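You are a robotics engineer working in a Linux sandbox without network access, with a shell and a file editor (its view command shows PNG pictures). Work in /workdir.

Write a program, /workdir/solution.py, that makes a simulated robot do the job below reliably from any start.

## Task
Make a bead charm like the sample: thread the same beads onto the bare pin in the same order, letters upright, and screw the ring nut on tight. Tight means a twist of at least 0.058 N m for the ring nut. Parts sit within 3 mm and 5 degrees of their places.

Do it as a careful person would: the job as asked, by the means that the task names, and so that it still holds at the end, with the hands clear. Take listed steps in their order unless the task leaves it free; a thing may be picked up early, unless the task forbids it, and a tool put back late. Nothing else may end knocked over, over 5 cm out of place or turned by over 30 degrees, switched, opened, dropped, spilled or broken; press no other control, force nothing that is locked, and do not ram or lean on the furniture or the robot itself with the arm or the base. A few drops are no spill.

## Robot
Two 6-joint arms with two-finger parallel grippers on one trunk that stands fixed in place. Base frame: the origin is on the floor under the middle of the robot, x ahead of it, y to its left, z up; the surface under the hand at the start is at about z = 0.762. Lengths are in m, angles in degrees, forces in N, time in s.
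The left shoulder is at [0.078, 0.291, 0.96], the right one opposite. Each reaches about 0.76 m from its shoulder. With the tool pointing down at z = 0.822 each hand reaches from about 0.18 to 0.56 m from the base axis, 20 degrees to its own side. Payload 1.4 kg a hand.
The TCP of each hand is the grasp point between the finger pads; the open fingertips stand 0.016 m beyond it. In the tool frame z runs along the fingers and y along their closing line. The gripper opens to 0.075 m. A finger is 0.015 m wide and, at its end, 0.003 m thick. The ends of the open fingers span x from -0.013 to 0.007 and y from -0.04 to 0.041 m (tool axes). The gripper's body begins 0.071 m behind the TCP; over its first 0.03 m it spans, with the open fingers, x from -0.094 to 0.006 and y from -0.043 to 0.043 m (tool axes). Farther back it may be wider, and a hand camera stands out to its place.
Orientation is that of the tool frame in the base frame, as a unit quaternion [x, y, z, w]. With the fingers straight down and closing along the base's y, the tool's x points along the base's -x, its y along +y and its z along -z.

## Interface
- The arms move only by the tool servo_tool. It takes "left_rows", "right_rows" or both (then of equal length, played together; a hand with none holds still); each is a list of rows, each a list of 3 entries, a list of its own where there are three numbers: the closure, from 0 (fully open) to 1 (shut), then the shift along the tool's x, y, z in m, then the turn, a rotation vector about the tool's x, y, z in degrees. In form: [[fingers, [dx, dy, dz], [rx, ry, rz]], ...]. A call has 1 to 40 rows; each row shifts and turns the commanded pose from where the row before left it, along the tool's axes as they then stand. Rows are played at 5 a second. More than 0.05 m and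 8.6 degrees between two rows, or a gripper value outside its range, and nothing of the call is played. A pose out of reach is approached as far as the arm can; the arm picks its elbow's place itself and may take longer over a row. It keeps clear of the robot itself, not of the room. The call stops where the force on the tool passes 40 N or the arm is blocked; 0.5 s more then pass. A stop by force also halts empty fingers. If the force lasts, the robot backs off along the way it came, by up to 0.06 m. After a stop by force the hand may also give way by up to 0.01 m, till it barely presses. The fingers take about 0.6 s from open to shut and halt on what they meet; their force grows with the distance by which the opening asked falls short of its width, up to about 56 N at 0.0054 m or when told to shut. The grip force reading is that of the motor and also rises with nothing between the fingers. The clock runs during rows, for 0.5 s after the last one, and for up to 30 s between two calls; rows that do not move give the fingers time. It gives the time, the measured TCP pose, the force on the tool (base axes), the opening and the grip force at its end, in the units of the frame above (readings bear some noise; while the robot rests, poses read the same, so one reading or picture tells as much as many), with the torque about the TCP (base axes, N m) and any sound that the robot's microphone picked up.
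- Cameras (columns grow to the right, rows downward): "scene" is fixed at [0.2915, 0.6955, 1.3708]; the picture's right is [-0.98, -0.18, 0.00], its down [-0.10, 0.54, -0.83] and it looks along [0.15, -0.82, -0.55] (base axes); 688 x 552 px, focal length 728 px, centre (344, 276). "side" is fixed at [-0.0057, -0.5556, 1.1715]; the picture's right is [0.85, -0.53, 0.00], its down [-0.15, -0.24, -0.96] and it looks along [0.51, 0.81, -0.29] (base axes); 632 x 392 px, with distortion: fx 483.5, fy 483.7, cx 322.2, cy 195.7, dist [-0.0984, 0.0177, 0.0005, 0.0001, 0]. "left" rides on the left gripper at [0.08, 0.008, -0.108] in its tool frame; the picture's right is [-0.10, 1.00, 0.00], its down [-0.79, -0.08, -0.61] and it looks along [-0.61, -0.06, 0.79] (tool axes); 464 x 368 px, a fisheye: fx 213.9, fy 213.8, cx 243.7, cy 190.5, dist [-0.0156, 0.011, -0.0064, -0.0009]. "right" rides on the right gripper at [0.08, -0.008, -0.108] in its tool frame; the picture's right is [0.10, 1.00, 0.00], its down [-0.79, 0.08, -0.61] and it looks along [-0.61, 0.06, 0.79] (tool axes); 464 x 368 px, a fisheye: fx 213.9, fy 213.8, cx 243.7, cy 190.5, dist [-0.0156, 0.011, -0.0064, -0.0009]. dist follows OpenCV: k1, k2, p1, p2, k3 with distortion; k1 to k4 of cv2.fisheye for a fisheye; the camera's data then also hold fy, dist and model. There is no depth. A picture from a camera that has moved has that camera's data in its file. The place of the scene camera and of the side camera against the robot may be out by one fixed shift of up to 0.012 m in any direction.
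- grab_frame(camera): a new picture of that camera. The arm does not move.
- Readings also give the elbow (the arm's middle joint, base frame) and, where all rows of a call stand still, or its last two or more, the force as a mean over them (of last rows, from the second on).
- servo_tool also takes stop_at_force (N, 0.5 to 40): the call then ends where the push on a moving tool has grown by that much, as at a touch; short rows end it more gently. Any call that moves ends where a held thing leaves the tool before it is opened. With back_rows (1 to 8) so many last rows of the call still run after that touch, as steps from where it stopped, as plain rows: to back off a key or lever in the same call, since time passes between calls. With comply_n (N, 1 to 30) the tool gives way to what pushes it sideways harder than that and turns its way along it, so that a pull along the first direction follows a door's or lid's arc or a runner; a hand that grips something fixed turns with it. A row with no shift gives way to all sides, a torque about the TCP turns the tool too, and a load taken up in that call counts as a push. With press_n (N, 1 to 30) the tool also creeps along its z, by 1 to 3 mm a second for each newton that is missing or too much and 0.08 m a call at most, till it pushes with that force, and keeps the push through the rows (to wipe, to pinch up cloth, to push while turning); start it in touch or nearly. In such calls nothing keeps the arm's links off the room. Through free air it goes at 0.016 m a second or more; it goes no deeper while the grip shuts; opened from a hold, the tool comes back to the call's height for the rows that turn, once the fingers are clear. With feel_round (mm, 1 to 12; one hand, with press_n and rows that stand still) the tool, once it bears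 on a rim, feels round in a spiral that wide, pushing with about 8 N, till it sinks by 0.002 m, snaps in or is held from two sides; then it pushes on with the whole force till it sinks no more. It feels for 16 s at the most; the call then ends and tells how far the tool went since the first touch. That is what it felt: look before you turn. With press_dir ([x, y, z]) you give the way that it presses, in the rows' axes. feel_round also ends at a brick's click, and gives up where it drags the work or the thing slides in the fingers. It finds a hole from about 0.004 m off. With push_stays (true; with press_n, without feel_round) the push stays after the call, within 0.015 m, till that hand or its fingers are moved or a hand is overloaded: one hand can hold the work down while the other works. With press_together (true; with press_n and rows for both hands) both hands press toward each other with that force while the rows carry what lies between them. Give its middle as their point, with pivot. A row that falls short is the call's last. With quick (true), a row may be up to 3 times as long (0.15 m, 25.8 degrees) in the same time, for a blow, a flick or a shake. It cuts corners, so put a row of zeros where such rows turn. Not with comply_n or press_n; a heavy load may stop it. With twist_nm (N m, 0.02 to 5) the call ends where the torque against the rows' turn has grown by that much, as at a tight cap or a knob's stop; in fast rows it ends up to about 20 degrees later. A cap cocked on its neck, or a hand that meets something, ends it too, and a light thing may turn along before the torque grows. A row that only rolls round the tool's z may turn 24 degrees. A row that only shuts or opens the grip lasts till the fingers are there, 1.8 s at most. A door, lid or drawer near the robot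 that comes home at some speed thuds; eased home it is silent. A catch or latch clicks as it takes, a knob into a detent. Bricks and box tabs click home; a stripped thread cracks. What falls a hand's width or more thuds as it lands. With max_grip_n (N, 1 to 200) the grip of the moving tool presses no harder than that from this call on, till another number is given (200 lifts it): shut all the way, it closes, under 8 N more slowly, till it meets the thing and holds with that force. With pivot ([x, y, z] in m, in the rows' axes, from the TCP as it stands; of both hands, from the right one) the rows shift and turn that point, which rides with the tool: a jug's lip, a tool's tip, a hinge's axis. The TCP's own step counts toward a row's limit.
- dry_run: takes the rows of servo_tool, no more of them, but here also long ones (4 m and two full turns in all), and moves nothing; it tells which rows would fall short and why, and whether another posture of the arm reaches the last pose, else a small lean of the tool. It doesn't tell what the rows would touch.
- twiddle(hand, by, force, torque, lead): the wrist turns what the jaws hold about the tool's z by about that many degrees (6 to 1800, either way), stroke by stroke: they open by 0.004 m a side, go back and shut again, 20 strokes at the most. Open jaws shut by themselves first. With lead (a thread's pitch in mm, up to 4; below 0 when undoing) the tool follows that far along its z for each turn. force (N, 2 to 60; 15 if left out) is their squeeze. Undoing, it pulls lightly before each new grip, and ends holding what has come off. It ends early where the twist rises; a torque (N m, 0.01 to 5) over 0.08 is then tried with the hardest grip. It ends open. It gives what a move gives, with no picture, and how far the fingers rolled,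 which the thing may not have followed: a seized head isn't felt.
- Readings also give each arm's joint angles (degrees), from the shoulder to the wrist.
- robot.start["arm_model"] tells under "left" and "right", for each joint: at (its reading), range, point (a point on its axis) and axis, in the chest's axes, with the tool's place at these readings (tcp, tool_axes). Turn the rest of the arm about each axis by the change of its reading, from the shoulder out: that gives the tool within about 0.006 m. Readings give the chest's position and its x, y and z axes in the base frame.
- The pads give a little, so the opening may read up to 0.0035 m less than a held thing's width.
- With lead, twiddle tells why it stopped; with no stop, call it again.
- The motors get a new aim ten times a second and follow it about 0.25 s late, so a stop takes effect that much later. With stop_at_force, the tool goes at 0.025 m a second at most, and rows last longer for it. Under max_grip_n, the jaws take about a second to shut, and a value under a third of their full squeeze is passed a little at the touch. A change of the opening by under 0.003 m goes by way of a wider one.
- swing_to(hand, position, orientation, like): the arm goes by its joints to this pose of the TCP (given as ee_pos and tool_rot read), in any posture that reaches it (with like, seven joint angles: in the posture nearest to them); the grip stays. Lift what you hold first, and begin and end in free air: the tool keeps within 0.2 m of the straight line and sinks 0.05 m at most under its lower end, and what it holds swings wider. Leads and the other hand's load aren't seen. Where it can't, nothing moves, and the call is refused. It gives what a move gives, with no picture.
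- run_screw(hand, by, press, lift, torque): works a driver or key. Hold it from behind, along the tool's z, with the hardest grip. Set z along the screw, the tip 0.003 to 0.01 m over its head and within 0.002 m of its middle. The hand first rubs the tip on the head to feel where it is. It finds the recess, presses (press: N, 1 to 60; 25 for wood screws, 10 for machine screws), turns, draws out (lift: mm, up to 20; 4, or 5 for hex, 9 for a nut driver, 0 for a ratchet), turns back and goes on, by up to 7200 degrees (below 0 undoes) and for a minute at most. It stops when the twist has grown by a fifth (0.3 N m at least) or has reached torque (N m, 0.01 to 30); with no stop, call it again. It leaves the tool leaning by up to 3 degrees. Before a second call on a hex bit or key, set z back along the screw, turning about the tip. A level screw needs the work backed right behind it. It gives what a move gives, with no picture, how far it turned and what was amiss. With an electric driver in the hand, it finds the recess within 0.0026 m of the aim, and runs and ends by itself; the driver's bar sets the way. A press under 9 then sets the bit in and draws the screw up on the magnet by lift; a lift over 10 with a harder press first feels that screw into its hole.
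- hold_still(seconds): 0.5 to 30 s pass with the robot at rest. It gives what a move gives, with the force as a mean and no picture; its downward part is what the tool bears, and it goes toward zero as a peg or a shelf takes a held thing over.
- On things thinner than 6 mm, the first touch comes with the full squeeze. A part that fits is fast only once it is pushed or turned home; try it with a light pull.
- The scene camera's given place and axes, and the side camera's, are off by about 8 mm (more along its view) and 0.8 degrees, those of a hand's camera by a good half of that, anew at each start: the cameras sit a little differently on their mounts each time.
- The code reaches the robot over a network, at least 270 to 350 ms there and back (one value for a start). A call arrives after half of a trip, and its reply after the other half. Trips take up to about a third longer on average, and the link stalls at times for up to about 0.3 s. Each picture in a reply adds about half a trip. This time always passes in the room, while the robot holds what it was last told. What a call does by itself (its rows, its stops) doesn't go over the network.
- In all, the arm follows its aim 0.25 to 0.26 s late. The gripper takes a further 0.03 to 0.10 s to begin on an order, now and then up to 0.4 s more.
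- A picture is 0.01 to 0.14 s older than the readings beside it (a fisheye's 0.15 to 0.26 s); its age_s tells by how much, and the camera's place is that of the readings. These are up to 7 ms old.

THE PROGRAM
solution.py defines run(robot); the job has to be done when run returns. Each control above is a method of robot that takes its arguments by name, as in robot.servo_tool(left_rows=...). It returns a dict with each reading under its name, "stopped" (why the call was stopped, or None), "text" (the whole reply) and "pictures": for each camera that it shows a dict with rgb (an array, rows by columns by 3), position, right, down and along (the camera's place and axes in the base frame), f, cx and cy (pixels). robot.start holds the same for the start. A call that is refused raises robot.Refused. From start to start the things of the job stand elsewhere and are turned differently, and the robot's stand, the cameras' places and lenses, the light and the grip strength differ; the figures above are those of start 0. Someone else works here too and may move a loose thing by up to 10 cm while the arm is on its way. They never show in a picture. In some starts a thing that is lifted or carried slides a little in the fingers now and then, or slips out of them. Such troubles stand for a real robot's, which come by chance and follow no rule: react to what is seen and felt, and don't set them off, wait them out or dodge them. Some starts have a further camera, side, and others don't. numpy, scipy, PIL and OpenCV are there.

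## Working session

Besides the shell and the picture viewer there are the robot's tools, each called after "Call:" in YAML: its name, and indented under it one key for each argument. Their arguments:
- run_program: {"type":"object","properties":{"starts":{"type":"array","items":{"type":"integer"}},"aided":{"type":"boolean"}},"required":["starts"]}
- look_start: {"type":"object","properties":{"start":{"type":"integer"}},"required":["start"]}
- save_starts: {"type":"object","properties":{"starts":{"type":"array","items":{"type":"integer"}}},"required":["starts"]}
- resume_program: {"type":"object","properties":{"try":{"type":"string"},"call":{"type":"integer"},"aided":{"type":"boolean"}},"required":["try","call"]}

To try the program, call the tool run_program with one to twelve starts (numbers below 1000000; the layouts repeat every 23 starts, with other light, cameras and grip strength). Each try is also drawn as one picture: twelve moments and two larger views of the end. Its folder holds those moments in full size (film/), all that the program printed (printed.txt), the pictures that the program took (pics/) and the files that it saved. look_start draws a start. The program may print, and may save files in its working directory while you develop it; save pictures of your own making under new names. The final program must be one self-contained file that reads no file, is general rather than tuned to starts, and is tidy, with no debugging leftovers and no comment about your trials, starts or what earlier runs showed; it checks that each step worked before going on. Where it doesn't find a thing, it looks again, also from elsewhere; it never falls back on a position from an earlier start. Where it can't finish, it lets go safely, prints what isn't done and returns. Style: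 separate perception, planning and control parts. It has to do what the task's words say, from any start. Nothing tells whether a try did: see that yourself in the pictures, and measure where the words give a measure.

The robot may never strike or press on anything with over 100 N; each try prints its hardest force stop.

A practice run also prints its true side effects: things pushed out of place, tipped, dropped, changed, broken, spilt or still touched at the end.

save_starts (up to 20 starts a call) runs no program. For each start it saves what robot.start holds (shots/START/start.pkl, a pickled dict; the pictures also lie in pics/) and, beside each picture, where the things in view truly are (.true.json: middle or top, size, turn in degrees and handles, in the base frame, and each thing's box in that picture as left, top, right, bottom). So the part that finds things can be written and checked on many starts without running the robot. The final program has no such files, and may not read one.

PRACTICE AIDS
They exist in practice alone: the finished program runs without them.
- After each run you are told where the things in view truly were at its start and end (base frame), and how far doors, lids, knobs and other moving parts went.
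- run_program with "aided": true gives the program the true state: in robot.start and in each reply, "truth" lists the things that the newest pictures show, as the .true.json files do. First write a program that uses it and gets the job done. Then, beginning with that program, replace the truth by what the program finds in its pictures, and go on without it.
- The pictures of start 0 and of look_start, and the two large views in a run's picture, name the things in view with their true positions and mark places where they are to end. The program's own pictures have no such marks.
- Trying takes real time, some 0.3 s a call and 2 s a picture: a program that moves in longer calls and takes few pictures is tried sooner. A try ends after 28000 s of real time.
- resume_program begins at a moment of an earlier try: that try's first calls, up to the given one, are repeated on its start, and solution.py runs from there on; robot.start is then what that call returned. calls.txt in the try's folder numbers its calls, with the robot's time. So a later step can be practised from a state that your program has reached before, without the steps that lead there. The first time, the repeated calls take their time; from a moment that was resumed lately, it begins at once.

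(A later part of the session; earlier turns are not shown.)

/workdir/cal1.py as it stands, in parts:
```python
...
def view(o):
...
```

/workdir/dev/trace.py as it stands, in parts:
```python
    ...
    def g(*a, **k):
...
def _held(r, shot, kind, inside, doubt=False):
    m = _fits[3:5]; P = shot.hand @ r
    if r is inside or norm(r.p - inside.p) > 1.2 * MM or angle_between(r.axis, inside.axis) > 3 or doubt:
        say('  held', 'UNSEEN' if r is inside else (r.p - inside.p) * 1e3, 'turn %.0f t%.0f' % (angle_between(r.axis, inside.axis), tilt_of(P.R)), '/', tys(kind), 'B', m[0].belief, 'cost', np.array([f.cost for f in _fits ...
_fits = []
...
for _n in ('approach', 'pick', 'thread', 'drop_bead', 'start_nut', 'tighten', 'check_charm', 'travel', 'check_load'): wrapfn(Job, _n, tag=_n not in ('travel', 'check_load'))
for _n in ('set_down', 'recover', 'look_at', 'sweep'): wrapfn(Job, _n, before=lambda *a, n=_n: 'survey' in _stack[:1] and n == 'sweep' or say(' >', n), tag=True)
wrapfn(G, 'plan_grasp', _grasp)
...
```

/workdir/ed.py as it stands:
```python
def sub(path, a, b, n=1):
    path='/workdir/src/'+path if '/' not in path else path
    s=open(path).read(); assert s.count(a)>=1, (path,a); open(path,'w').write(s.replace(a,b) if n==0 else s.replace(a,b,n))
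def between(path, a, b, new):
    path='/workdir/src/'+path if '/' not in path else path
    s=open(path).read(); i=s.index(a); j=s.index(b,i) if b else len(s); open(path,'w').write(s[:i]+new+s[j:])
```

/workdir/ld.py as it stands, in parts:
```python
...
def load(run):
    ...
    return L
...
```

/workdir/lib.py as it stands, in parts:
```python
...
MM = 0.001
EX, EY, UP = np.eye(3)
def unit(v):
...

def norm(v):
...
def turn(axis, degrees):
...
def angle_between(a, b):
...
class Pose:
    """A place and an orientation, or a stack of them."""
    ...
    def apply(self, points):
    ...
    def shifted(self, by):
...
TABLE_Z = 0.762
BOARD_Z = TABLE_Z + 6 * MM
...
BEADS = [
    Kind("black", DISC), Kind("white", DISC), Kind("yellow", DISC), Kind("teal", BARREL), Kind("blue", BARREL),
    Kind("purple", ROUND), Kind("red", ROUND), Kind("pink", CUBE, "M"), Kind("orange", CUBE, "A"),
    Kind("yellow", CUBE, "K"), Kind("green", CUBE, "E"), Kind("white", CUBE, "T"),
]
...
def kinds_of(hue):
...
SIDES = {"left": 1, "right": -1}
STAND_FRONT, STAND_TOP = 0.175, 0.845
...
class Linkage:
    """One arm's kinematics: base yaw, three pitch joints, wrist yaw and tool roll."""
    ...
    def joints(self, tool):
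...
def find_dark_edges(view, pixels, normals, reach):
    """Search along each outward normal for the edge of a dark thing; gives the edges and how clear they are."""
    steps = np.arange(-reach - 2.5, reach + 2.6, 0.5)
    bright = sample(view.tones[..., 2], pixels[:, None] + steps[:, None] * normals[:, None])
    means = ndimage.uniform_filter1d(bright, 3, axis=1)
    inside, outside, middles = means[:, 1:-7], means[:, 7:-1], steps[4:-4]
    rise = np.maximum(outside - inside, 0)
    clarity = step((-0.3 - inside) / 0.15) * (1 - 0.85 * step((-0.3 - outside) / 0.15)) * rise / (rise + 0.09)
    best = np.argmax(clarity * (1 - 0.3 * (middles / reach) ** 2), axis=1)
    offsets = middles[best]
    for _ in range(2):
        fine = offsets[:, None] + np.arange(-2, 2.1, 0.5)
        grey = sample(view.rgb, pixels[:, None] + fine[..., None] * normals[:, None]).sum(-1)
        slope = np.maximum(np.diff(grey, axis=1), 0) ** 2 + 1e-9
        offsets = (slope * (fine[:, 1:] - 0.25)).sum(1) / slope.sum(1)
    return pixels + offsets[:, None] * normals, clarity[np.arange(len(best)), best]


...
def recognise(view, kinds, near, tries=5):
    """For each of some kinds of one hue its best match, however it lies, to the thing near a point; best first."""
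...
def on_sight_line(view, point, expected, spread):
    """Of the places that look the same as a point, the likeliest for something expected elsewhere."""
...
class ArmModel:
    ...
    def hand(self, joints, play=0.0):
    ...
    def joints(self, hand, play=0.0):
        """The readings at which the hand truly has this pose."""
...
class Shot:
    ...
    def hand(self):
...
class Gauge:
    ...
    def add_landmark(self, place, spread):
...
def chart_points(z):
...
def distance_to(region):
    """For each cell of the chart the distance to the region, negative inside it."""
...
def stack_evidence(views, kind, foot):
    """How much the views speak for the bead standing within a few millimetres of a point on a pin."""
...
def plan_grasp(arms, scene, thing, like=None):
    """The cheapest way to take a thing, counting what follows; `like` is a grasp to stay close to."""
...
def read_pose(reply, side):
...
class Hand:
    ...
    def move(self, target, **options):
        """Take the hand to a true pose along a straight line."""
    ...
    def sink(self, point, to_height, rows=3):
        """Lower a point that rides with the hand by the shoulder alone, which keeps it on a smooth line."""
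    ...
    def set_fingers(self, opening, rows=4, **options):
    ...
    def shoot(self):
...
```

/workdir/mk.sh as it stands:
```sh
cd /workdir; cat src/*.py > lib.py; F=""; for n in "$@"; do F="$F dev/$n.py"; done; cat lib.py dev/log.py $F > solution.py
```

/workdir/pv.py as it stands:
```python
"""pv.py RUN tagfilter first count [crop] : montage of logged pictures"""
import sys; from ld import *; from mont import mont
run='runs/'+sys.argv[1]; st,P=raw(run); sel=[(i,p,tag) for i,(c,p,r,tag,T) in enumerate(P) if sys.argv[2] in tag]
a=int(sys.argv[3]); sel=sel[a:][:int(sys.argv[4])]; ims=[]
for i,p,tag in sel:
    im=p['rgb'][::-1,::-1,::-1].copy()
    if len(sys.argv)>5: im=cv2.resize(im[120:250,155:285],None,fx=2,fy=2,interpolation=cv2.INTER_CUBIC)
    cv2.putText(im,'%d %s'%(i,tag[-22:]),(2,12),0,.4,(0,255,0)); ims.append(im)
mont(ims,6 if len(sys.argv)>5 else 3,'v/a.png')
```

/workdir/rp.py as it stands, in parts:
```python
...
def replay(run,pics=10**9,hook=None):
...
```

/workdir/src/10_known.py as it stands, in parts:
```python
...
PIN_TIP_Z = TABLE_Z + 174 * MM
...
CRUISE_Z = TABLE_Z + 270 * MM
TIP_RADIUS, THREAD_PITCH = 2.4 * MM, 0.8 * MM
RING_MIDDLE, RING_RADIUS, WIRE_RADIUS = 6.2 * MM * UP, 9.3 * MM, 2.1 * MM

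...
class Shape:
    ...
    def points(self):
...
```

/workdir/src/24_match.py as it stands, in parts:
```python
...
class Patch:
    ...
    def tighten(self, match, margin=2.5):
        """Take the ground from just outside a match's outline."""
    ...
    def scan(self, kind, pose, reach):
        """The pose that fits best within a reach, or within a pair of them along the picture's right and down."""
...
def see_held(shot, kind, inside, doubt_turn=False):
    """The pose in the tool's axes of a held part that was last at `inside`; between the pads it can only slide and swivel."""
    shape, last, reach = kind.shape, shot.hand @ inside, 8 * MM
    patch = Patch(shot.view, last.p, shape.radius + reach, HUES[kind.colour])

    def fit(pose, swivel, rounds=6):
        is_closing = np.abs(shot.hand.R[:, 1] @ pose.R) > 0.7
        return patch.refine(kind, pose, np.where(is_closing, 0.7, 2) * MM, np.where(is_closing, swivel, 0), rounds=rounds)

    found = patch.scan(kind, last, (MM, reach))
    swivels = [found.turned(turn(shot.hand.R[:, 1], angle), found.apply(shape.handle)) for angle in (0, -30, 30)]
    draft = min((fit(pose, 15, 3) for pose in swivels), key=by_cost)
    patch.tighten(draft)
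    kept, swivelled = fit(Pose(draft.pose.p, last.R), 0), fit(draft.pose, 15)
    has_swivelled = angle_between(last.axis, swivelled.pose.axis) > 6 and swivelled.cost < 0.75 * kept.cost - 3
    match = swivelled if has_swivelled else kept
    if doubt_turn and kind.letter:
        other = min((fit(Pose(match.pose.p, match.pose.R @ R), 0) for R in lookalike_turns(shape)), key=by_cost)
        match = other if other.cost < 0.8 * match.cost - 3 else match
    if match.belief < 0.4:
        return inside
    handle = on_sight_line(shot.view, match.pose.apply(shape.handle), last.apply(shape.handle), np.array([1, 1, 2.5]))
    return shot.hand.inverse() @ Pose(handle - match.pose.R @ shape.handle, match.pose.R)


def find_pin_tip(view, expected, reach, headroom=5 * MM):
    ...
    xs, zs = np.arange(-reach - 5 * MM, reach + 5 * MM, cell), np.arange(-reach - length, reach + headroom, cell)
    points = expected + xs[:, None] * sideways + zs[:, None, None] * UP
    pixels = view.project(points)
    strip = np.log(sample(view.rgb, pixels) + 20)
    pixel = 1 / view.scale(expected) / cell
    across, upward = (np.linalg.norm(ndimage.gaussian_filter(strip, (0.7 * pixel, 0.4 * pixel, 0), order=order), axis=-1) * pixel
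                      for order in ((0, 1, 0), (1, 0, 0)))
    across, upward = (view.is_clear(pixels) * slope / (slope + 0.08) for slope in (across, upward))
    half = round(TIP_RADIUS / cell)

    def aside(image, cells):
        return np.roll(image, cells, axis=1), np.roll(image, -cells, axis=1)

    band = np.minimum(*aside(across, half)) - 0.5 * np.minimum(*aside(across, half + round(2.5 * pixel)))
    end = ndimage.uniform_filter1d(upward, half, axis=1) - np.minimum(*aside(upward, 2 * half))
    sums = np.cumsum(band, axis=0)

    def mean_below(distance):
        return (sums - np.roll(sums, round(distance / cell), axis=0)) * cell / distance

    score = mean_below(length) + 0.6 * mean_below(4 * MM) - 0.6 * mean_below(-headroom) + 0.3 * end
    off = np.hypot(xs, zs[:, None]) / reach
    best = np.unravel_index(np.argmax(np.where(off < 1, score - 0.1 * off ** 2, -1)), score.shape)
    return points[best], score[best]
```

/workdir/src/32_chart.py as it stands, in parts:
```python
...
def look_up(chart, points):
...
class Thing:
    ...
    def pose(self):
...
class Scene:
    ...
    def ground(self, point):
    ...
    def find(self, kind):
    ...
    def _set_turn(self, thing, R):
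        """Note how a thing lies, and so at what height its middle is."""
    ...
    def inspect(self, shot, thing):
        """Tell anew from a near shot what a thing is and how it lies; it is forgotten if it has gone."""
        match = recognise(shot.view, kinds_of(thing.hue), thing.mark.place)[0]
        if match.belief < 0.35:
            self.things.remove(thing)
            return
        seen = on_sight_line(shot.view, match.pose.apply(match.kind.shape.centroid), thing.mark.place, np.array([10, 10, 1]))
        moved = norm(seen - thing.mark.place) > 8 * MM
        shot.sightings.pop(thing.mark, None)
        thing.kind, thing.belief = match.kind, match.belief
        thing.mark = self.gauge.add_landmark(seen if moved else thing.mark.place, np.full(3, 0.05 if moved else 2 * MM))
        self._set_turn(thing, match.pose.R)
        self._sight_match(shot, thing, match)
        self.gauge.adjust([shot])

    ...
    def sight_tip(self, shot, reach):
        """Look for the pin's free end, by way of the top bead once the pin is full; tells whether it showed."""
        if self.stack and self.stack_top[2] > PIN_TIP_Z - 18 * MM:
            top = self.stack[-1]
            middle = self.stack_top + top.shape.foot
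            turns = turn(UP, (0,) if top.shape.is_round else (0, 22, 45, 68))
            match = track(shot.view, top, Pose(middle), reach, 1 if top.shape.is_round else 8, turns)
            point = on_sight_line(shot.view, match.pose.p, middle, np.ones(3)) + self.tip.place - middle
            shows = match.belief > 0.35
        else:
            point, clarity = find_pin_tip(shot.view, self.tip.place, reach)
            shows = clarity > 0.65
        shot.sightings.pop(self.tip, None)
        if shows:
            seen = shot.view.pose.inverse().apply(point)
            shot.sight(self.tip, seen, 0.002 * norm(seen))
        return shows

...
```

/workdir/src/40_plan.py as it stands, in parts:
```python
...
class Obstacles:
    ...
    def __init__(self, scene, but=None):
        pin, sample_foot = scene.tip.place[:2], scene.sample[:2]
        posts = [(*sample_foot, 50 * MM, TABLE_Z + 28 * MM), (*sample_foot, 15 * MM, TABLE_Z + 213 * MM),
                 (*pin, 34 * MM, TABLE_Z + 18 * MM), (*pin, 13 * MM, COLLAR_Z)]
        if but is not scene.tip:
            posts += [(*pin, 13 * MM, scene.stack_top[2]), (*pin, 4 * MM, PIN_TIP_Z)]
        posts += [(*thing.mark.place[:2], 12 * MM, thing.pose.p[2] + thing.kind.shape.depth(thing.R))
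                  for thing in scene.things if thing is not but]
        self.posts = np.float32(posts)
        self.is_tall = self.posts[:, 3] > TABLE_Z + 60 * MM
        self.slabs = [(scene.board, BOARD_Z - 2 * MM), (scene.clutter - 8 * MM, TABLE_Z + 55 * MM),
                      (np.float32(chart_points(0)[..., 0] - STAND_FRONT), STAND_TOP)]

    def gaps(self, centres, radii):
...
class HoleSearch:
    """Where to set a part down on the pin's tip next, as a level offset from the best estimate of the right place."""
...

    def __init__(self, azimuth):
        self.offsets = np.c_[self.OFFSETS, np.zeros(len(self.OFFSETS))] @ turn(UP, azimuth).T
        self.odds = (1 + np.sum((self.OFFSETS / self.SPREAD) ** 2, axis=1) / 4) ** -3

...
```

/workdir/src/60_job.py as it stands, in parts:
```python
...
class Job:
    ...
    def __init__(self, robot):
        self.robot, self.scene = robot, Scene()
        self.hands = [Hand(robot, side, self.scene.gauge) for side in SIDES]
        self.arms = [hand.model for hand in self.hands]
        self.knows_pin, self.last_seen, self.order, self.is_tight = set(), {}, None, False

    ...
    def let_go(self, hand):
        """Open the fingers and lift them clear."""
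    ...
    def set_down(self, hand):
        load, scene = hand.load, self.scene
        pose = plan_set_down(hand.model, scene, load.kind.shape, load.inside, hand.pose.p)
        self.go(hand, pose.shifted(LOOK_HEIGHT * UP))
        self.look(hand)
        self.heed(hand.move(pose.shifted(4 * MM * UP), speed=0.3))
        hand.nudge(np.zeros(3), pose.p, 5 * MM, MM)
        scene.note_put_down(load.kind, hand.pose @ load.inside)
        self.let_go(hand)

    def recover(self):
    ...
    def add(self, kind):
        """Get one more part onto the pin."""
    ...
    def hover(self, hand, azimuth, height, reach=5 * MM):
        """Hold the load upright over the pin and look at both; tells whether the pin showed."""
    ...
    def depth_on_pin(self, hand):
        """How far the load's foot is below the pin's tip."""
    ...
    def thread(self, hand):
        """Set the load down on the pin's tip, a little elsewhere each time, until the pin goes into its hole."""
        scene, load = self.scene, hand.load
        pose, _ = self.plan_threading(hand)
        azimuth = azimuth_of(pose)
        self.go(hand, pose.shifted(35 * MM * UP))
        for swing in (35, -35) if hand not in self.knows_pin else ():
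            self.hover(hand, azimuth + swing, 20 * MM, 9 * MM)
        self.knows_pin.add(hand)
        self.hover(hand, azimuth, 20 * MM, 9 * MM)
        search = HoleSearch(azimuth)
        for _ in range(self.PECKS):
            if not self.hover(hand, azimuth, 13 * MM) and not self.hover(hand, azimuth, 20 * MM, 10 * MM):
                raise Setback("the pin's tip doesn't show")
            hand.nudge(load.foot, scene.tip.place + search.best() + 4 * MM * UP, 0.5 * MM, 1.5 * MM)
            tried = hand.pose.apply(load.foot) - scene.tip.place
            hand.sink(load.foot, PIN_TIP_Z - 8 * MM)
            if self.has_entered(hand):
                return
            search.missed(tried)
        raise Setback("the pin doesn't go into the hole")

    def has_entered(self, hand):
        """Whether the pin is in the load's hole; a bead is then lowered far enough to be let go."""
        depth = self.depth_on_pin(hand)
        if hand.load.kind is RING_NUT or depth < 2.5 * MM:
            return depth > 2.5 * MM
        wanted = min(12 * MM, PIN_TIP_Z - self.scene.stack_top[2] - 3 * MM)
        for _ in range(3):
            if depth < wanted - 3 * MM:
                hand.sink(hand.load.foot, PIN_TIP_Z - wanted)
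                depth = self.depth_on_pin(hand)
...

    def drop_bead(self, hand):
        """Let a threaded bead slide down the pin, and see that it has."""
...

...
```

```bash
cd /workdir && head -24 runs/018_start4/notes.txt | cut -c1-170; cat > cl.py <<'EOF'
"""cl.py RUN first last: calls"""
import sys; from ld import *
L=load('runs/'+sys.argv[1]); st=L[0][2]
for i,(n,kw,r,tag) in enumerate(L):
    if not int(sys.argv[2])<=i<int(sys.argv[3]): continue
    if n=='servo_tool':
        s='right' if 'right_rows' in kw else 'left'; P=read_pose(r,s); link=Linkage(np.array(st['chest position'])+(0.06,0.3*SIDES[s],0))
        print(i,tag[-14:],s[0],len(kw[s+'_rows']),(P.p*1e3).round(1),link.joints(P).round().astype(int),r[s+'_contact_force'],'%.1f'%(r[s+'_opening']*1e3),r['stopped'] or '')
    else: print(i,'pic')
EOF
python cl.py 018_start4 27 42
```

```text
 read btEKAMwp 0.20
survey t 40.40 tip -6.3,-6.7 btEKAMwp things 15 missing []
== black disc bead t 40.40 cpu 48
 plan R az 120 lean 45 eff 45 cost 2.5 at 241.4,237.3,768.2 err -2.6,-3.7,0.2 y-0 t0 / y-154 t0 B 0.67
 plan L az 0 lean -0 eff -0 cost 441.1 at 191.0,296.0,768.4 err -39.0,-42.0,0.4 y-90 t0 / y-118 t0 B 0.82
!! travel Setback the arm was held back
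 > recover
 plan L az 0 lean -0 eff -0 cost 435.1 at 191.0,296.0,768.4 err -39.0,-42.0,0.4 y-90 t0 / y-118 t0 B 0.82
!! travel Setback the arm was held back
 > recover
 plan L az 0 lean -0 eff -0 cost 435.1 at 191.0,296.0,768.4 err -39.0,-42.0,0.4 y-90 t0 / y-118 t0 B 0.82
!! travel Setback the arm was held back
 > recover
 plan L az 0 lean -0 eff -0 cost 435.1 at 191.0,296.0,768.4 err -39.0,-42.0,0.4 y-90 t0 / y-118 t0 B 0.82
!! travel Setback the arm was held back
 > recover
 plan L az 0 lean -0 eff -0 cost 435.1 at 191.0,296.0,768.4 err -39.0,-42.0,0.4 y-90 t0 / y-118 t0 B 0.82
!! travel Setback the arm was held back
 > recover
 plan L az 0 lean -0 eff -0 cost 435.1 at 191.0,296.0,768.4 err -39.0,-42.0,0.4 y-90 t0 / y-118 t0 B 0.82
!! travel Setback the arm was held back
 > recover
 plan L az 0 lean -0 eff -0 cost 435.1 at 191.0,296.0,768.4 err -39.0,-42.0,0.4 y-90 t0 / y-118 t0 B 0.82
!! travel Setback the arm was held back
27 pic
28 pick/approach r 26 [240.9 249.4 837. ] [ 65  53  68  26 -35 -51] [-5.8, -9.4, 0.1] 40.4 
29 pic
30 pick/approach r 24 [ 295.3 -321.3 1034.1] [ -4 -14 104  72  -1 -10] [2.4, 1.0, 2.8] 40.4 
31 pick/approach l 8 [235.1 305.4 870.1] [  2 -10 139  47   0  -2] [0.9, 0.2, 1.4] 39.9 
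32 recover l 3 [234.5 305.5 901.5] [  2 -13 134  55  -1  -2] [0.2, 0.4, -2.1] 39.9 
33 pick/approach l 5 [228.2 303.4 882. ] [  1 -12 137  51  -1  -3] [-1.4, 0.4, 0.6] 39.9 
34 recover l 3 [226.  303.  913.3] [  1 -15 132  60  -1  -3] [-0.9, 1.0, -3.5] 39.9 
35 pick/approach l 5 [221.8 301.2 894.5] [  1 -14 136  55  -1  -4] [0.2, 0.8, 2.4] 39.9 
36 recover l 3 [219.9 301.5 926.8] [  1 -17 131  63  -1  -4] [1.8, 0.1, -2.7] 39.9 
37 pick/approach l 5 [216.9 301.  900.9] [  0 -15 135  58  -1  -4] [0.3, 0.3, 2.5] 39.9 
38 recover l 3 [214.6 301.4 933.3] [  1 -17 130  66  -1  -4] [1.1, -1.0, -1.8] 39.9 
39 pick/approach l 5 [214.7 300.7 906.2] [  0 -16 135  59  -1  -4] [0.3, 0.4, 1.1] 39.9 
40 recover l 3 [210.3 301.  936.4] [  0 -18 129  67  -1  -4] [-0.2, -0.1, -3.3] 39.9 
41 pick/approach l 5 [212.3 301.6 909.2] [  1 -16 135  60  -1  -4] [0.0, 0.6, 2.0] 39.9 
```

```bash
cd /workdir && python pv.py 018_start4 '' 12 1 && python -c "
import cv2; im=cv2.imread('v/a.png')[:,:464]; cv2.imwrite('v/a.png',cv2.resize(im[100:300,80:400],None,fx=2.5,fy=2.5,interpolation=cv2.INTER_CUBIC))"
```

```text
(no output)
```

View /workdir/v/a.png

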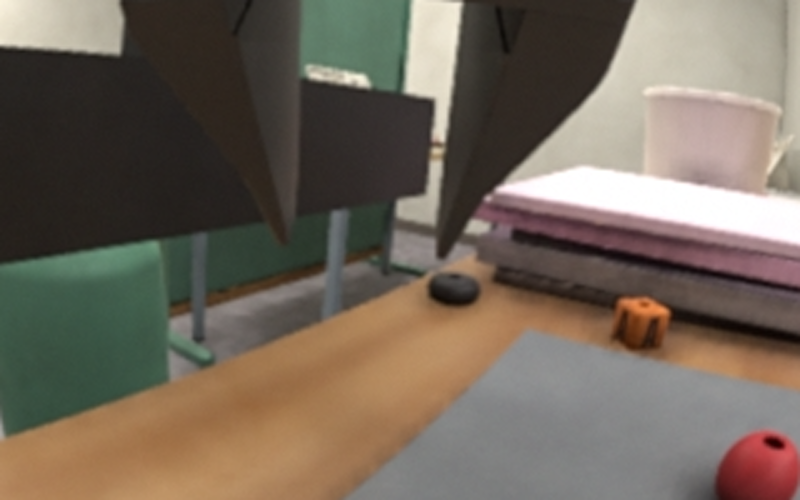

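```bash
cd /workdir && python - <<'EOF'
from ed import *
p='32_chart.py'
between(p,'        match = recognise(shot.view, kinds_of(thing.hue), thing.mark.place)[0]','        self._set_turn(thing, match.pose.R)','''        match, place = recognise(shot.view, kinds_of(thing.hue), thing.mark.place)[0], thing.mark.place
        seen = match.pose.apply(match.kind.shape.centroid)
        shot.sightings.pop(thing.mark, None)
        if match.belief < 0.35 or norm(on_sight_line(shot.view, seen, place, 1) - place) > 9 * MM or norm(seen - place) > 25 * MM:
            self.things.remove(thing)
            return
        thing.kind, thing.belief, thing.mark = match.kind, match.belief, self.gauge.add_landmark(place, np.full(3, 2 * MM))
''')
sub(p,'middle, np.ones(3)) + self','middle, 1) + self')
EOF
sh mk.sh trace; cat > t3.py <<'EOF'
from rp import *
import time
S=replay(sys.argv[1],12); j=S.JOB; sc=j.scene; th=sc.find(S.BEADS[0]); th.R=np.eye(3)
print('     '+' '.join('%4.0f'%(y*100) for y in np.arange(.39,-.30,-.05)))
for x in (.21,.23,.25,.28,.35,.6,.66,.7):
    row=[]
    for y in np.arange(.39,-.30,-.05):
        th.mark.place=np.array([x,y,sc.ground(np.array([x,y,0]))+.006])
        if S.look_up(sc.clutter,th.mark.place)<0: row.append('   -'); continue
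        t=time.time(); g=S.plan_grasp(j.arms,sc,th); row.append('%3.0f'%g.cost+'LR'[j.arms.index(g.arm)])
    print('%.2f'%x,' '.join(row))
print(time.time()-t)
EOF
python t3.py 018_start4
```

```text
       39   34   29   24   19   14    9    4   -1   -6  -11  -16  -21  -26
0.21 222L 121L  81L  82L  61L  42L  41L  29L  27L  25L  19R  17R  32R    -
0.23    -  42L  17L  12R   3R   3R   4R   2L   2R   1L   1L   1L   2L    -
0.25    -   7L  17L  13R   4R   1L   0R   0R   0R   0L   0L   0L   0L    -
0.28    -  21L   1L   1L   0R   0R   0R   0R   0R   0L   0L   0L   0L    -
0.35    -  35L   0L   8R   0R   0R   7L  15R  11R   0L   0L   0L   0L    -
0.60   0L   0L   0L   0L   2L   0L   0L   0L  43L  58L  51L   0R   0R  46L
0.66   0L   0L   0L   0L   0L   0L   0L   1L  25L  44L  28R   0R   0R  49L
0.70   0L   0L   0L   0L   0L   1L   6L  12L  43L  44R   3R   1R   0R  59L
0.8059964179992676
```

```bash
cd /workdir && python - <<'EOF'
from ed import *
p='40_plan.py'
sub(p,'''        self.slabs = [(scene.board, BOARD_Z - 2 * MM), (scene.clutter - 8 * MM, TABLE_Z + 55 * MM),
                      (np.float32(chart_points(0)[..., 0] - STAND_FRONT), STAND_TOP)]
''','''        x = np.float32(chart_points(0)[..., 0])
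        on_table = distance_to((scene.clutter < 0) & (x > x[scene.clutter > 0].min() + 12 * MM))
        self.slabs = [(scene.board, BOARD_Z - 2 * MM), (on_table - 8 * MM, TABLE_Z + 55 * MM), (x - STAND_FRONT, STAND_TOP)]
''')
EOF
sh mk.sh trace; python t3.py 018_start4 | head -5
```

```text
       39   34   29   24   19   14    9    4   -1   -6  -11  -16  -21  -26
0.21 143R  62L  17L  13R   5R   9R   5R   8R   4L   7L   2L   5L   8L    -
0.23    -  42L   5R   1R   0R   0R   0R   0R   0R   0L   0L   0L   0L    -
0.25    -   4L  17L  13R   4R   1L   0R   0R   0R   0L   0L   0L   0L    -
0.28    -  20L   0L   1L   0R   0R   0R   0R   0L   0L   0L   0L   0L    -
```

Call:
run_program:
  starts: [1]
  aided: true

```text
start 1: the program ran to its end; ended at 684 s after 461 calls; force stops 0; side effects: none; picture: runs/019_start1/film.png
truly, at the start (base frame, m): black disc bead middle [0.512, 0.04, 0.768], turned 96.0 degrees; teal barrel bead middle [0.583, 0.231, 0.773], turned -29.0 degrees; green letter bead middle [0.454, -0.039, 0.771], turned -69.0 degrees; yellow letter bead middle [0.33, 0.013, 0.771], turned 52.0 degrees; orange letter bead middle [0.297, 0.075, 0.771], turned 165.0 degrees; pink letter bead middle [0.506, -0.01, 0.771], turned 25.0 degrees; white disc bead middle [0.395, 0.025, 0.768], turned -116.0 degrees; purple round bead middle [0.701, 0.201, 0.771], turned 47.0 degrees; ring nut middle [0.407, 0.081, 0.779], turned 147.0 degrees; yellow disc bead middle [0.353, 0.175, 0.774], turned -90.0 degrees; red round bead middle [0.408, 0.23, 0.777], turned -91.0 degrees; charm pin middle [0.46, 0.055, 0.855], turned -90.0 degrees; bead board middle [0.435, 0.23, 0.765], turned -90.0 degrees; white letter bead middle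 [0.463, 0.285, 0.777], turned -82.0 degrees; blue barrel bead middle [0.518, 0.23, 0.779], turned -99.0 degrees; folder middle [0.395, 0.529, 0.81], turned -88.0 degrees
truly, at the end (base frame, m): black disc bead middle [0.46, 0.055, 0.796], turned -168.0 degrees; teal barrel bead middle [0.46, 0.055, 0.813], turned -47.0 degrees; green letter bead middle [0.46, 0.055, 0.833], turned -50.0 degrees; yellow letter bead middle [0.46, 0.055, 0.851], turned 43.0 degrees; orange letter bead middle [0.46, 0.054, 0.934], turned 130.0 degrees; pink letter bead middle [0.506, -0.01, 0.771], turned 25.0 degrees; white disc bead middle [0.395, 0.025, 0.768], turned -116.0 degrees; purple round bead middle [0.701, 0.201, 0.771], turned 47.0 degrees; ring nut middle [0.407, 0.081, 0.779], turned 147.0 degrees; red round bead middle [0.408, 0.23, 0.777], turned -91.0 degrees; yellow disc bead middle [0.353, 0.175, 0.774], turned -90.0 degrees; white letter bead middle [0.463, 0.285, 0.777], turned -82.0 degrees; bead board middle [0.435, 0.23, 0.765], turned -90.0 degrees; folder middle [0.395, 0.529, 0.81], turned -88.0 degrees; folder middle [0.395, 0.533, 0.8], turned -93.0 degrees; folder middle [0.395, 0.551, 0.79], turned -85.0 degrees
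Stopped: the orange letter bead wasn't found. Not done: put on the orange letter bead; put on the pink letter bead; put on the white disc bead; put on the purple round bead; put on the ring nut; tighten the nut.
```

```bash
cd /workdir && cat runs/019_start1/notes.txt | cut -c1-150 | awk '/== green/{f=1} /== orange/{f=0} !f'
```

```text
 read btEKAMwp 0.11
survey t 39.00 tip -7.4,1.6 btEKAMwp things 15 missing []
== black disc bead t 39.00 cpu 84
 plan L az -50 lean 10 eff 10 cost 35.8 at 502.4,41.9,768.1 err -9.6,1.9,0.1 y0 t0 / y96 t0 B 0.82
 plan L az -51 lean 10 eff 10 cost 35.5 at 502.1,42.0,768.0 err -9.9,2.0,-0.0 y-121 t0 / y96 t0 B 0.97
  follow True err -10.0,2.0,-0.0 y-121 t0 B 0.97
  follow True err -10.0,2.0,-0.0 y-121 t0 B 0.96
  held -0.5,0.2,-1.3 turn 0 t0 / y95 t0 B 0.94 cost 98.0,91.0 ang 3 op 23.80
  held -0.0,-0.1,-0.1 turn 0 t1 / y95 t1 B 0.97 cost 73.0,67.0 ang 3 op 23.90
 > set_down
 plan L az -55 lean 35 eff 35 cost 1.2 at 521.4,100.9,768.5 err -11.6,0.9,0.5 y-15 t0 / y131 t0 B 1.00
 plan L az -60 lean 35 eff 35 cost 1.3 at 523.6,103.1,768.0 err -9.4,3.1,-0.0 y-180 t0 / y131 t0 B 0.98
  follow True err -9.7,3.1,-0.1 y-180 t0 B 0.98
  follow True err -9.7,3.0,-0.2 y-180 t0 B 0.97
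  held 0.4,0.2,0.5 turn 48 t49 / y125 t5 B 0.94 cost 114.0,72.0 ang 48 op 23.50
  hover 5 20 True clar 1.21 err -4.9,1.1,-2.8 y-170 t48
  hover -65 20 True clar 1.25 err -2.9,0.5,-2.2 y123 t48
  hover -30 20 True clar 1.14 err -3.3,0.7,-2.1 y156 t49
  hover -30 13 True clar 0.87 err -4.2,0.1,-0.4 y157 t48
  aim 0.2
   depth -3.73 true -5.00 off 4.5,0.2 pin y-90 t1
  hover -30 13 True clar 0.86 err -2.9,0.7,-2.1 y156 t46
  aim 1.8
   depth -1.89 true -5.00 off 6.8,-1.8 pin y-90 t1
  hover -30 13 True clar 0.87 err -4.3,0.7,-3.7 y156 t47
  aim 1.8
   depth -0.39 true -5.00 off 4.0,1.2 pin y-90 t1
  hover -30 13 True clar 0.86 err -4.4,0.1,-2.5 y156 t48
  aim 0.7
   depth -2.03 true -5.00 off 5.8,-0.1 pin y-90 t1
  hover -30 13 True clar 0.79 err -3.4,-0.0,-0.0 y156 t46
  aim 3.0
   depth -3.03 true -4.00 off 2.9,-3.0 pin y-90 t2
  hover -30 13 True clar 1.05 err -2.9,0.3,-1.7 y156 t47
  aim 3.0
   depth -1.18 true -4.00 off 8.9,0.6 pin y-90 t0
  hover -30 13 True clar 0.85 err -3.0,0.6,1.7 y156 t47
  aim 1.4
   depth -4.90 true -5.00 off 4.3,2.5 pin y-90 t2
  hover -30 13 True clar 0.79 err -3.6,0.7,-0.2 y156 t46
  aim 1.0
   depth -2.37 true -4.00 off 3.1,0.6 pin y-90 t2
  hover -30 13 True clar 0.78 err -3.7,2.5,0.0 y155 t46
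  aim 3.8
   depth -2.67 true -4.00 off 0.9,0.5 pin y-90 t3
  hover -30 13 True clar 0.68 err -0.4,3.6,1.6 y155 t45
  aim 4.2
   depth -2.65 true -3.00 off 4.0,-6.9 pin y-90 t4
  hover -30 13 False clar 0.36 err -2.1,7.6,1.4 y155 t46
  hover -30 20 True clar 1.18 err -3.2,-0.2,-1.7 y155 t46
  aim 1.6
   depth -1.66 true -5.00 off 4.6,-1.9 pin y-90 t1
  hover -30 13 True clar 0.82 err -2.8,0.7,-0.3 y156 t47
  aim 2.5
   depth -2.88 true -5.00 off 1.7,1.0 pin y-90 t1
  hover -30 13 True clar 0.84 err -2.3,-0.0,0.3 y156 t46
  aim 1.8
   depth -5.13 true -5.00 off 6.7,0.4 pin y-90 t2
  hover -30 13 True clar 0.82 err -2.6,0.1,-0.7 y156 t45
  aim 1.8
   depth -3.17 true -5.00 off 4.3,-3.3 pin y-90 t2
  hover -30 13 True clar 0.94 err -4.2,0.1,-2.5 y155 t45
  aim 5.4
   depth 7.29 true 5.00 off -2.7,0.7 pin y-90 t1
   depth 7.75 true 5.00 off -1.9,1.2 pin y-90 t2
   depth 7.80 true 5.00 off -1.9,1.2 pin y-90 t2
   depth 7.80 true 5.00 off -1.4,0.4 pin y-90 t2
  hover -30 13 True clar 0.78 err -3.4,0.5,-2.2 y156 t46
  aim 3.5
   depth -0.67 true -4.00 off 8.9,0.5 pin y-90 t0
!! thread Setback the pin doesn't go into the hole
 > recover
 > set_down
 plan L az -10 lean 35 eff 35 cost 0.0 at 461.7,202.4,777.9 err -14.3,-2.6,3.9 y30 t0 / y-146 t0 B 1.00
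 plan L az -10 lean 35 eff 35 cost 0.1 at 462.6,206.7,774.1 err -13.4,1.7,0.1 y-0 t0 / y-146 t0 B 0.96
  follow True err -13.0,1.8,0.2 y0 t0 B 0.96
  follow True err -12.8,2.1,0.0 y-0 t0 B 0.97
  held 0.0,-0.0,0.0 turn 0 t1 / y-147 t1 B 0.96 cost 97.0,66.0 ang 6 op 24.80
  hover -30 20 True clar 0.92 err -2.2,0.2,0.0 y-166 t1
  hover -30 13 True clar 0.92 err -2.8,0.7,0.7 y-166 t1
  aim 0.2
   depth 0.61 true 0.00 off 4.1,-1.1 pin y-90 t1
  hover -30 13 True clar 0.75 err -2.9,1.4,2.6 y-166 t1
  aim 1.8
   depth 4.93 true 7.00 off 0.0,0.0 pin y-90 t0
   depth 10.07 true 11.00 off -0.9,-0.5 pin y-90 t0
  stack 0.57 true z 796.00 y-168 t0
== teal barrel bead t 366.10 cpu 130
 plan L az -10 lean 35 eff 35 cost 0.0 at 571.1,233.2,772.5 err -11.9,2.2,-0.5 y0 t0 / y-29 t0 B 0.95
 plan L az -10 lean 35 eff 35 cost 0.0 at 569.8,233.5,772.9 err -13.2,2.5,-0.1 y-0 t0 / y-29 t0 B 0.97
  follow True err -13.6,2.6,-0.2 y-0 t0 B 0.97
  follow True err -13.5,2.6,-0.4 y-0 t0 B 0.94
  held -0.0,0.1,-0.0 turn 0 t1 / y-29 t1 B 0.88 cost 122.0,122.0 ang 1 op 17.70
  hover -30 20 True clar 1.02 err -3.3,0.2,0.1 y-49 t1
  hover -30 13 True clar 0.84 err -4.1,0.5,0.6 y-49 t1
  aim 0.2
   depth -0.19 true 0.00 off 5.3,0.7 pin y-90 t1
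  hover -30 13 True clar 0.87 err -3.9,1.0,1.7 y-49 t2
  aim 1.4
   depth -0.28 true 0.00 off 7.6,0.9 pin y-90 t1
  hover -30 13 True clar 0.89 err -4.1,0.4,0.5 y-48 t1
  aim 2.2
   depth 6.41 true 6.00 off 0.9,0.5 pin y-90 t0
   depth 15.72 true 16.00 off 0.9,0.5 pin y-90 t0
  stack 0.19 true z 813.00 y-47 t0
== orange letter bead t 532.10 cpu 158
 plan R az 75 lean 35 eff 35 cost 0.0 at 287.1,76.1,771.7 err -9.9,1.1,0.7 y75 t0 / y165 t0 B 0.86
 plan R az 78 lean 35 eff 35 cost 0.3 at 286.6,76.2,771.0 err -10.4,1.2,0.0 y78 t0 / y165 t0 B 0.94
  follow True err -10.1,1.3,0.1 y76 t0 B 0.95
  follow True err -9.7,1.0,0.1 y76 t0 B 0.80
  held 0.1,0.1,0.1 turn 0 t1 / y166 t1 B 0.88 cost 139.0,134.0,139.0,318.0,201.0,317.0,289.0,294.0 ang 3 op 17.50
  hover 40 20 True clar 1.04 err 1.8,0.1,-0.7 y129 t1
  hover 40 13 True clar 1.05 err 1.6,0.3,-0.5 y130 t1
  aim 0.2
   depth 8.32 true 7.00 off -2.1,-0.9 pin y-90 t0
   depth 12.58 true 10.00 off -1.3,-1.5 pin y-90 t1
  stack -0.54 true z 934.00 y130 t1
 > look_at
  stack -0.66 true z 934.00 y130 t1
!! drop_bead Setback the orange letter bead isn't on the pin
 > recover
 > look_at
 > sweep
 > sweep
 > sweep
 > sweep
!! approach Unfinished the orange letter bead wasn't found
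 > recover
end t 684.10 calls 462 cpu 182
```

```bash
cd /workdir && python - <<'EOF'
from ed import *
p='24_match.py'
between(p,'    found = patch.scan(kind, last, (MM, reach))','    if doubt_turn and','''    draft = fit(patch.scan(kind, last, (MM, reach)), 15)
    patch.tighten(draft)
    kept, swivelled = fit(Pose(draft.pose.p, last.R), 0), fit(draft.pose, 15)
    has_swivelled = angle_between(last.axis, swivelled.pose.axis) > 8 and swivelled.cost < 0.55 * kept.cost
    match = swivelled if has_swivelled else kept
''')
sub(p,'''    return points[best], score[best]
''','''    far_rim = THREAD_RADIUS * np.tan(np.arcsin(unit(view.pose.p - expected)[2]))
    return points[best] - far_rim * UP, score[best]
''')
sub('10_known.py','TIP_RADIUS, THREAD_PITCH = 2.4 * MM, 0.8 * MM\n','PIN_RADIUS = 2.4 * MM\nTHREAD_RADIUS, THREAD_LENGTH, THREAD_PITCH = 2 * MM, 11 * MM, 0.8 * MM\n')
sub(p,'TIP_RADIUS','PIN_RADIUS')
p='40_plan.py'
sub(p,'''    def __init__(self, azimuth):
        self.offsets = np.c_[self.OFFSETS, np.zeros(len(self.OFFSETS))] @ turn(UP, azimuth).T
''','''    def __init__(self, azimuth, earlier_hits):
        usual = np.sum(np.reshape(earlier_hits, (-1, 3)), axis=0) * (1, 1, 0) / (len(earlier_hits) + 0.7)
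        self.offsets = usual + np.c_[self.OFFSETS, np.zeros(len(self.OFFSETS))] @ turn(UP, azimuth).T
''')
p='60_job.py'
sub(p,'self.knows_pin, self.last_seen, self.order, self.is_tight = set(), {}, None, False','self.hits, self.last_seen, self.order, self.is_tight = {hand: [] for hand in self.hands}, {}, None, False')
sub(p,'''        for swing in (35, -35) if hand not in self.knows_pin else ():
            self.hover(hand, azimuth + swing, 20 * MM, 9 * MM)
        self.knows_pin.add(hand)
        self.hover(hand, azimuth, 20 * MM, 9 * MM)
        search = HoleSearch(azimuth)
''','''        for swing in (0,) if self.hits[hand] else (35, -35, 0):
            self.hover(hand, azimuth + swing, 20 * MM, 9 * MM)
        search = HoleSearch(azimuth, self.hits[hand])
''')
sub(p,'''            if self.has_entered(hand):
                return
''','''            if self.has_entered(hand):
                self.hits[hand].append(tried)
                return
''')
between(p,'        wanted = min(12 * MM, PIN_TIP_Z','    def drop_bead','''        for _ in range(2):
            if depth < THREAD_LENGTH - 2 * MM:
                hand.sink(hand.load.foot, PIN_TIP_Z - THREAD_LENGTH - MM)
                depth = self.depth_on_pin(hand)
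        return depth > 7 * MM and norm((hand.pose.apply(hand.load.foot) - self.scene.tip.place)[:2]) < 9 * MM

''')
sub(p,'''        self.let_go(hand)
        self.last_seen[kind] = np.r_[scene.tip''','''        hand.set_fingers(hand.load.grasp.opening)
        for _ in range(4):
            if stack_evidence([hand.shoot().view], kind, scene.tip.place - THREAD_LENGTH * UP) < 0.05:
                break
            self.jog(hand, kind.shape.width)
        self.let_go(hand)
        self.last_seen[kind] = np.r_[scene.tip''')
sub(p,'''    def drop_bead(self''','''    def jog(self, hand, width):
        """Tap a bead from both sides, to free it from the shoulder below the pin's thread."""
        middle, opening = hand.pose, hand.opening
        hand.set_fingers(width + 3 * MM, rows=2)
        for side in (1, -1, 0):
            hand.move(middle.shifted(side * 4 * MM * middle.R[:, 1]), speed=0.1)
        hand.set_fingers(opening, rows=2)

    def drop_bead(self''')
p='/workdir/dev/trace.py'
sub(p,'_fits[3:5]','_fits[1:3]'); sub(p,'_fits[3:]','_fits[1:]')
sub(p,"('set_down', 'recover', 'look_at', 'sweep')","('set_down', 'recover', 'look_at', 'sweep', 'jog')")
EOF
sh mk.sh trace
cat > nb.sh <<'EOF'
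# brief notes: one line per part
for r in "$@"; do echo "#### $r"; awk '
/^==/{if(l)print l; l=$2" "$3":"; next}
/^ plan/{p=" "$2$4"/"$6"/c"$10; if($NF<0.5)p=p"(B"$NF")"; if(p!=lp)l=l p; lp=p; next}
/^  follow False/{l=l" FOLLOW-FAIL"; next}
/^  held/{if($2=="UNSEEN")l=l" unseen"; else {split($2,a,","); if(a[1]^2+a[3]^2>4||$4>3)l=l" slid("$2",a"$4","$8")"}; next}
/^  hover/{if($4!="True")l=l" notip"; e=$8; next}
/^  aim/{if(!(seen[NR-1]))l=l" ["e"]"; next}
/^   depth/{l=l" "int($2+.5)"/"int($4); next}
/^  stack/{l=l" s"$2; next}
/^  ring|^  twist|^  follow|^ range/{next}
{l=l" <"$0">"}
END{print l}' runs/$r/notes.txt; done
EOF
sh nb.sh 019_start1 | tail -4 | cut -c1-400
```

```text
teal barrel: L-10/35/c0.0 [-4.1,0.5,0.6] 0/0 [-3.9,1.0,1.7] 0/0 [-4.1,0.4,0.5] 6/6 16/16 s0.19
green letter: R17/35/c0.0 R20/35/c0.3 [-2.8,-0.3,0.7] 7/7 15/15 s0.51
yellow letter: R57/35/c0.0 [0.4,0.5,0.0] 4/3 11/10 s0.42
orange letter: R75/35/c0.0 R78/35/c0.3 [1.6,0.3,-0.5] 8/7 13/10 s-0.54 < > look_at> s-0.66 <!! drop_bead Setback the orange letter bead isn't on the pin> < > recover> < > look_at> < > sweep> < > sweep> < > sweep> < > sweep> <!! approach Unfinished the orange letter bead wasn't found> < > recover> <end t 684.10 calls 462 cpu 182>
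```

Call:
run_program:
  starts: [2]
  aided: true

```text
start 2: the program ran to its end; ended at 753 s after 406 calls; force stops 0; side effects: none; picture: runs/020_start2/film.png
truly, at the start (base frame, m): black disc bead middle [0.334, -0.04, 0.768], turned 70.0 degrees; teal barrel bead middle [0.447, -0.199, 0.773], turned 154.0 degrees; green letter bead middle [0.505, -0.104, 0.771], turned -145.0 degrees; yellow letter bead middle [0.381, -0.043, 0.771], turned 80.0 degrees; orange letter bead middle [0.515, -0.142, 0.771], turned 102.0 degrees; pink letter bead middle [0.291, 0.162, 0.771], turned 28.0 degrees; white disc bead middle [0.652, 0.013, 0.768], turned -157.0 degrees; purple round bead middle [0.638, 0.131, 0.771], turned -120.0 degrees; ring nut middle [0.397, -0.138, 0.779], turned -104.0 degrees; folder middle [0.395, 0.379, 0.81], turned -88.0 degrees; folder middle [0.395, 0.383, 0.8], turned -93.0 degrees; folder middle [0.395, 0.401, 0.79], turned -85.0 degrees; folder middle [0.395, 0.391, 0.778], turned -92.0 degrees; folder middle [0.395, 0.395, 0.766], turned -87.0 degrees; charm pin middle [0.46, -0.095, 0.855], turned -90.0 degrees; yellow disc bead middle [0.353, 0.025, 0.774], turned -90.0 degrees
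truly, at the end (base frame, m): black disc bead middle [0.46, -0.095, 0.796], turned 115.0 degrees; teal barrel bead middle [0.46, -0.095, 0.813], turned -92.0 degrees; green letter bead middle [0.505, -0.104, 0.771], turned -145.0 degrees; yellow letter bead middle [0.377, -0.042, 0.771], turned 89.0 degrees; orange letter bead middle [0.515, -0.142, 0.771], turned 102.0 degrees; pink letter bead middle [0.291, 0.162, 0.771], turned 28.0 degrees; white disc bead middle [0.652, 0.013, 0.768], turned -157.0 degrees; purple round bead middle [0.638, 0.131, 0.771], turned -120.0 degrees; ring nut middle [0.397, -0.138, 0.779], turned -104.0 degrees; folder middle [0.395, 0.379, 0.81], turned -88.0 degrees; folder middle [0.395, 0.383, 0.8], turned -93.0 degrees; folder middle [0.395, 0.401, 0.79], turned -85.0 degrees; folder middle [0.395, 0.391, 0.778], turned -92.0 degrees; folder middle [0.395, 0.395, 0.766], turned -87.0 degrees; charm pin middle [0.46, -0.095, 0.855], turned -90.0 degrees; white letter bead middle [0.463, 0.135, 0.777], turned -82.0 degrees
Stopped: the green letter bead couldn't be put on the pin. Not done: put on the green letter bead; put on the yellow letter bead; put on the orange letter bead; put on the pink letter bead; put on the white disc bead; put on the purple round bead; put on the ring nut; tighten the nut.
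```

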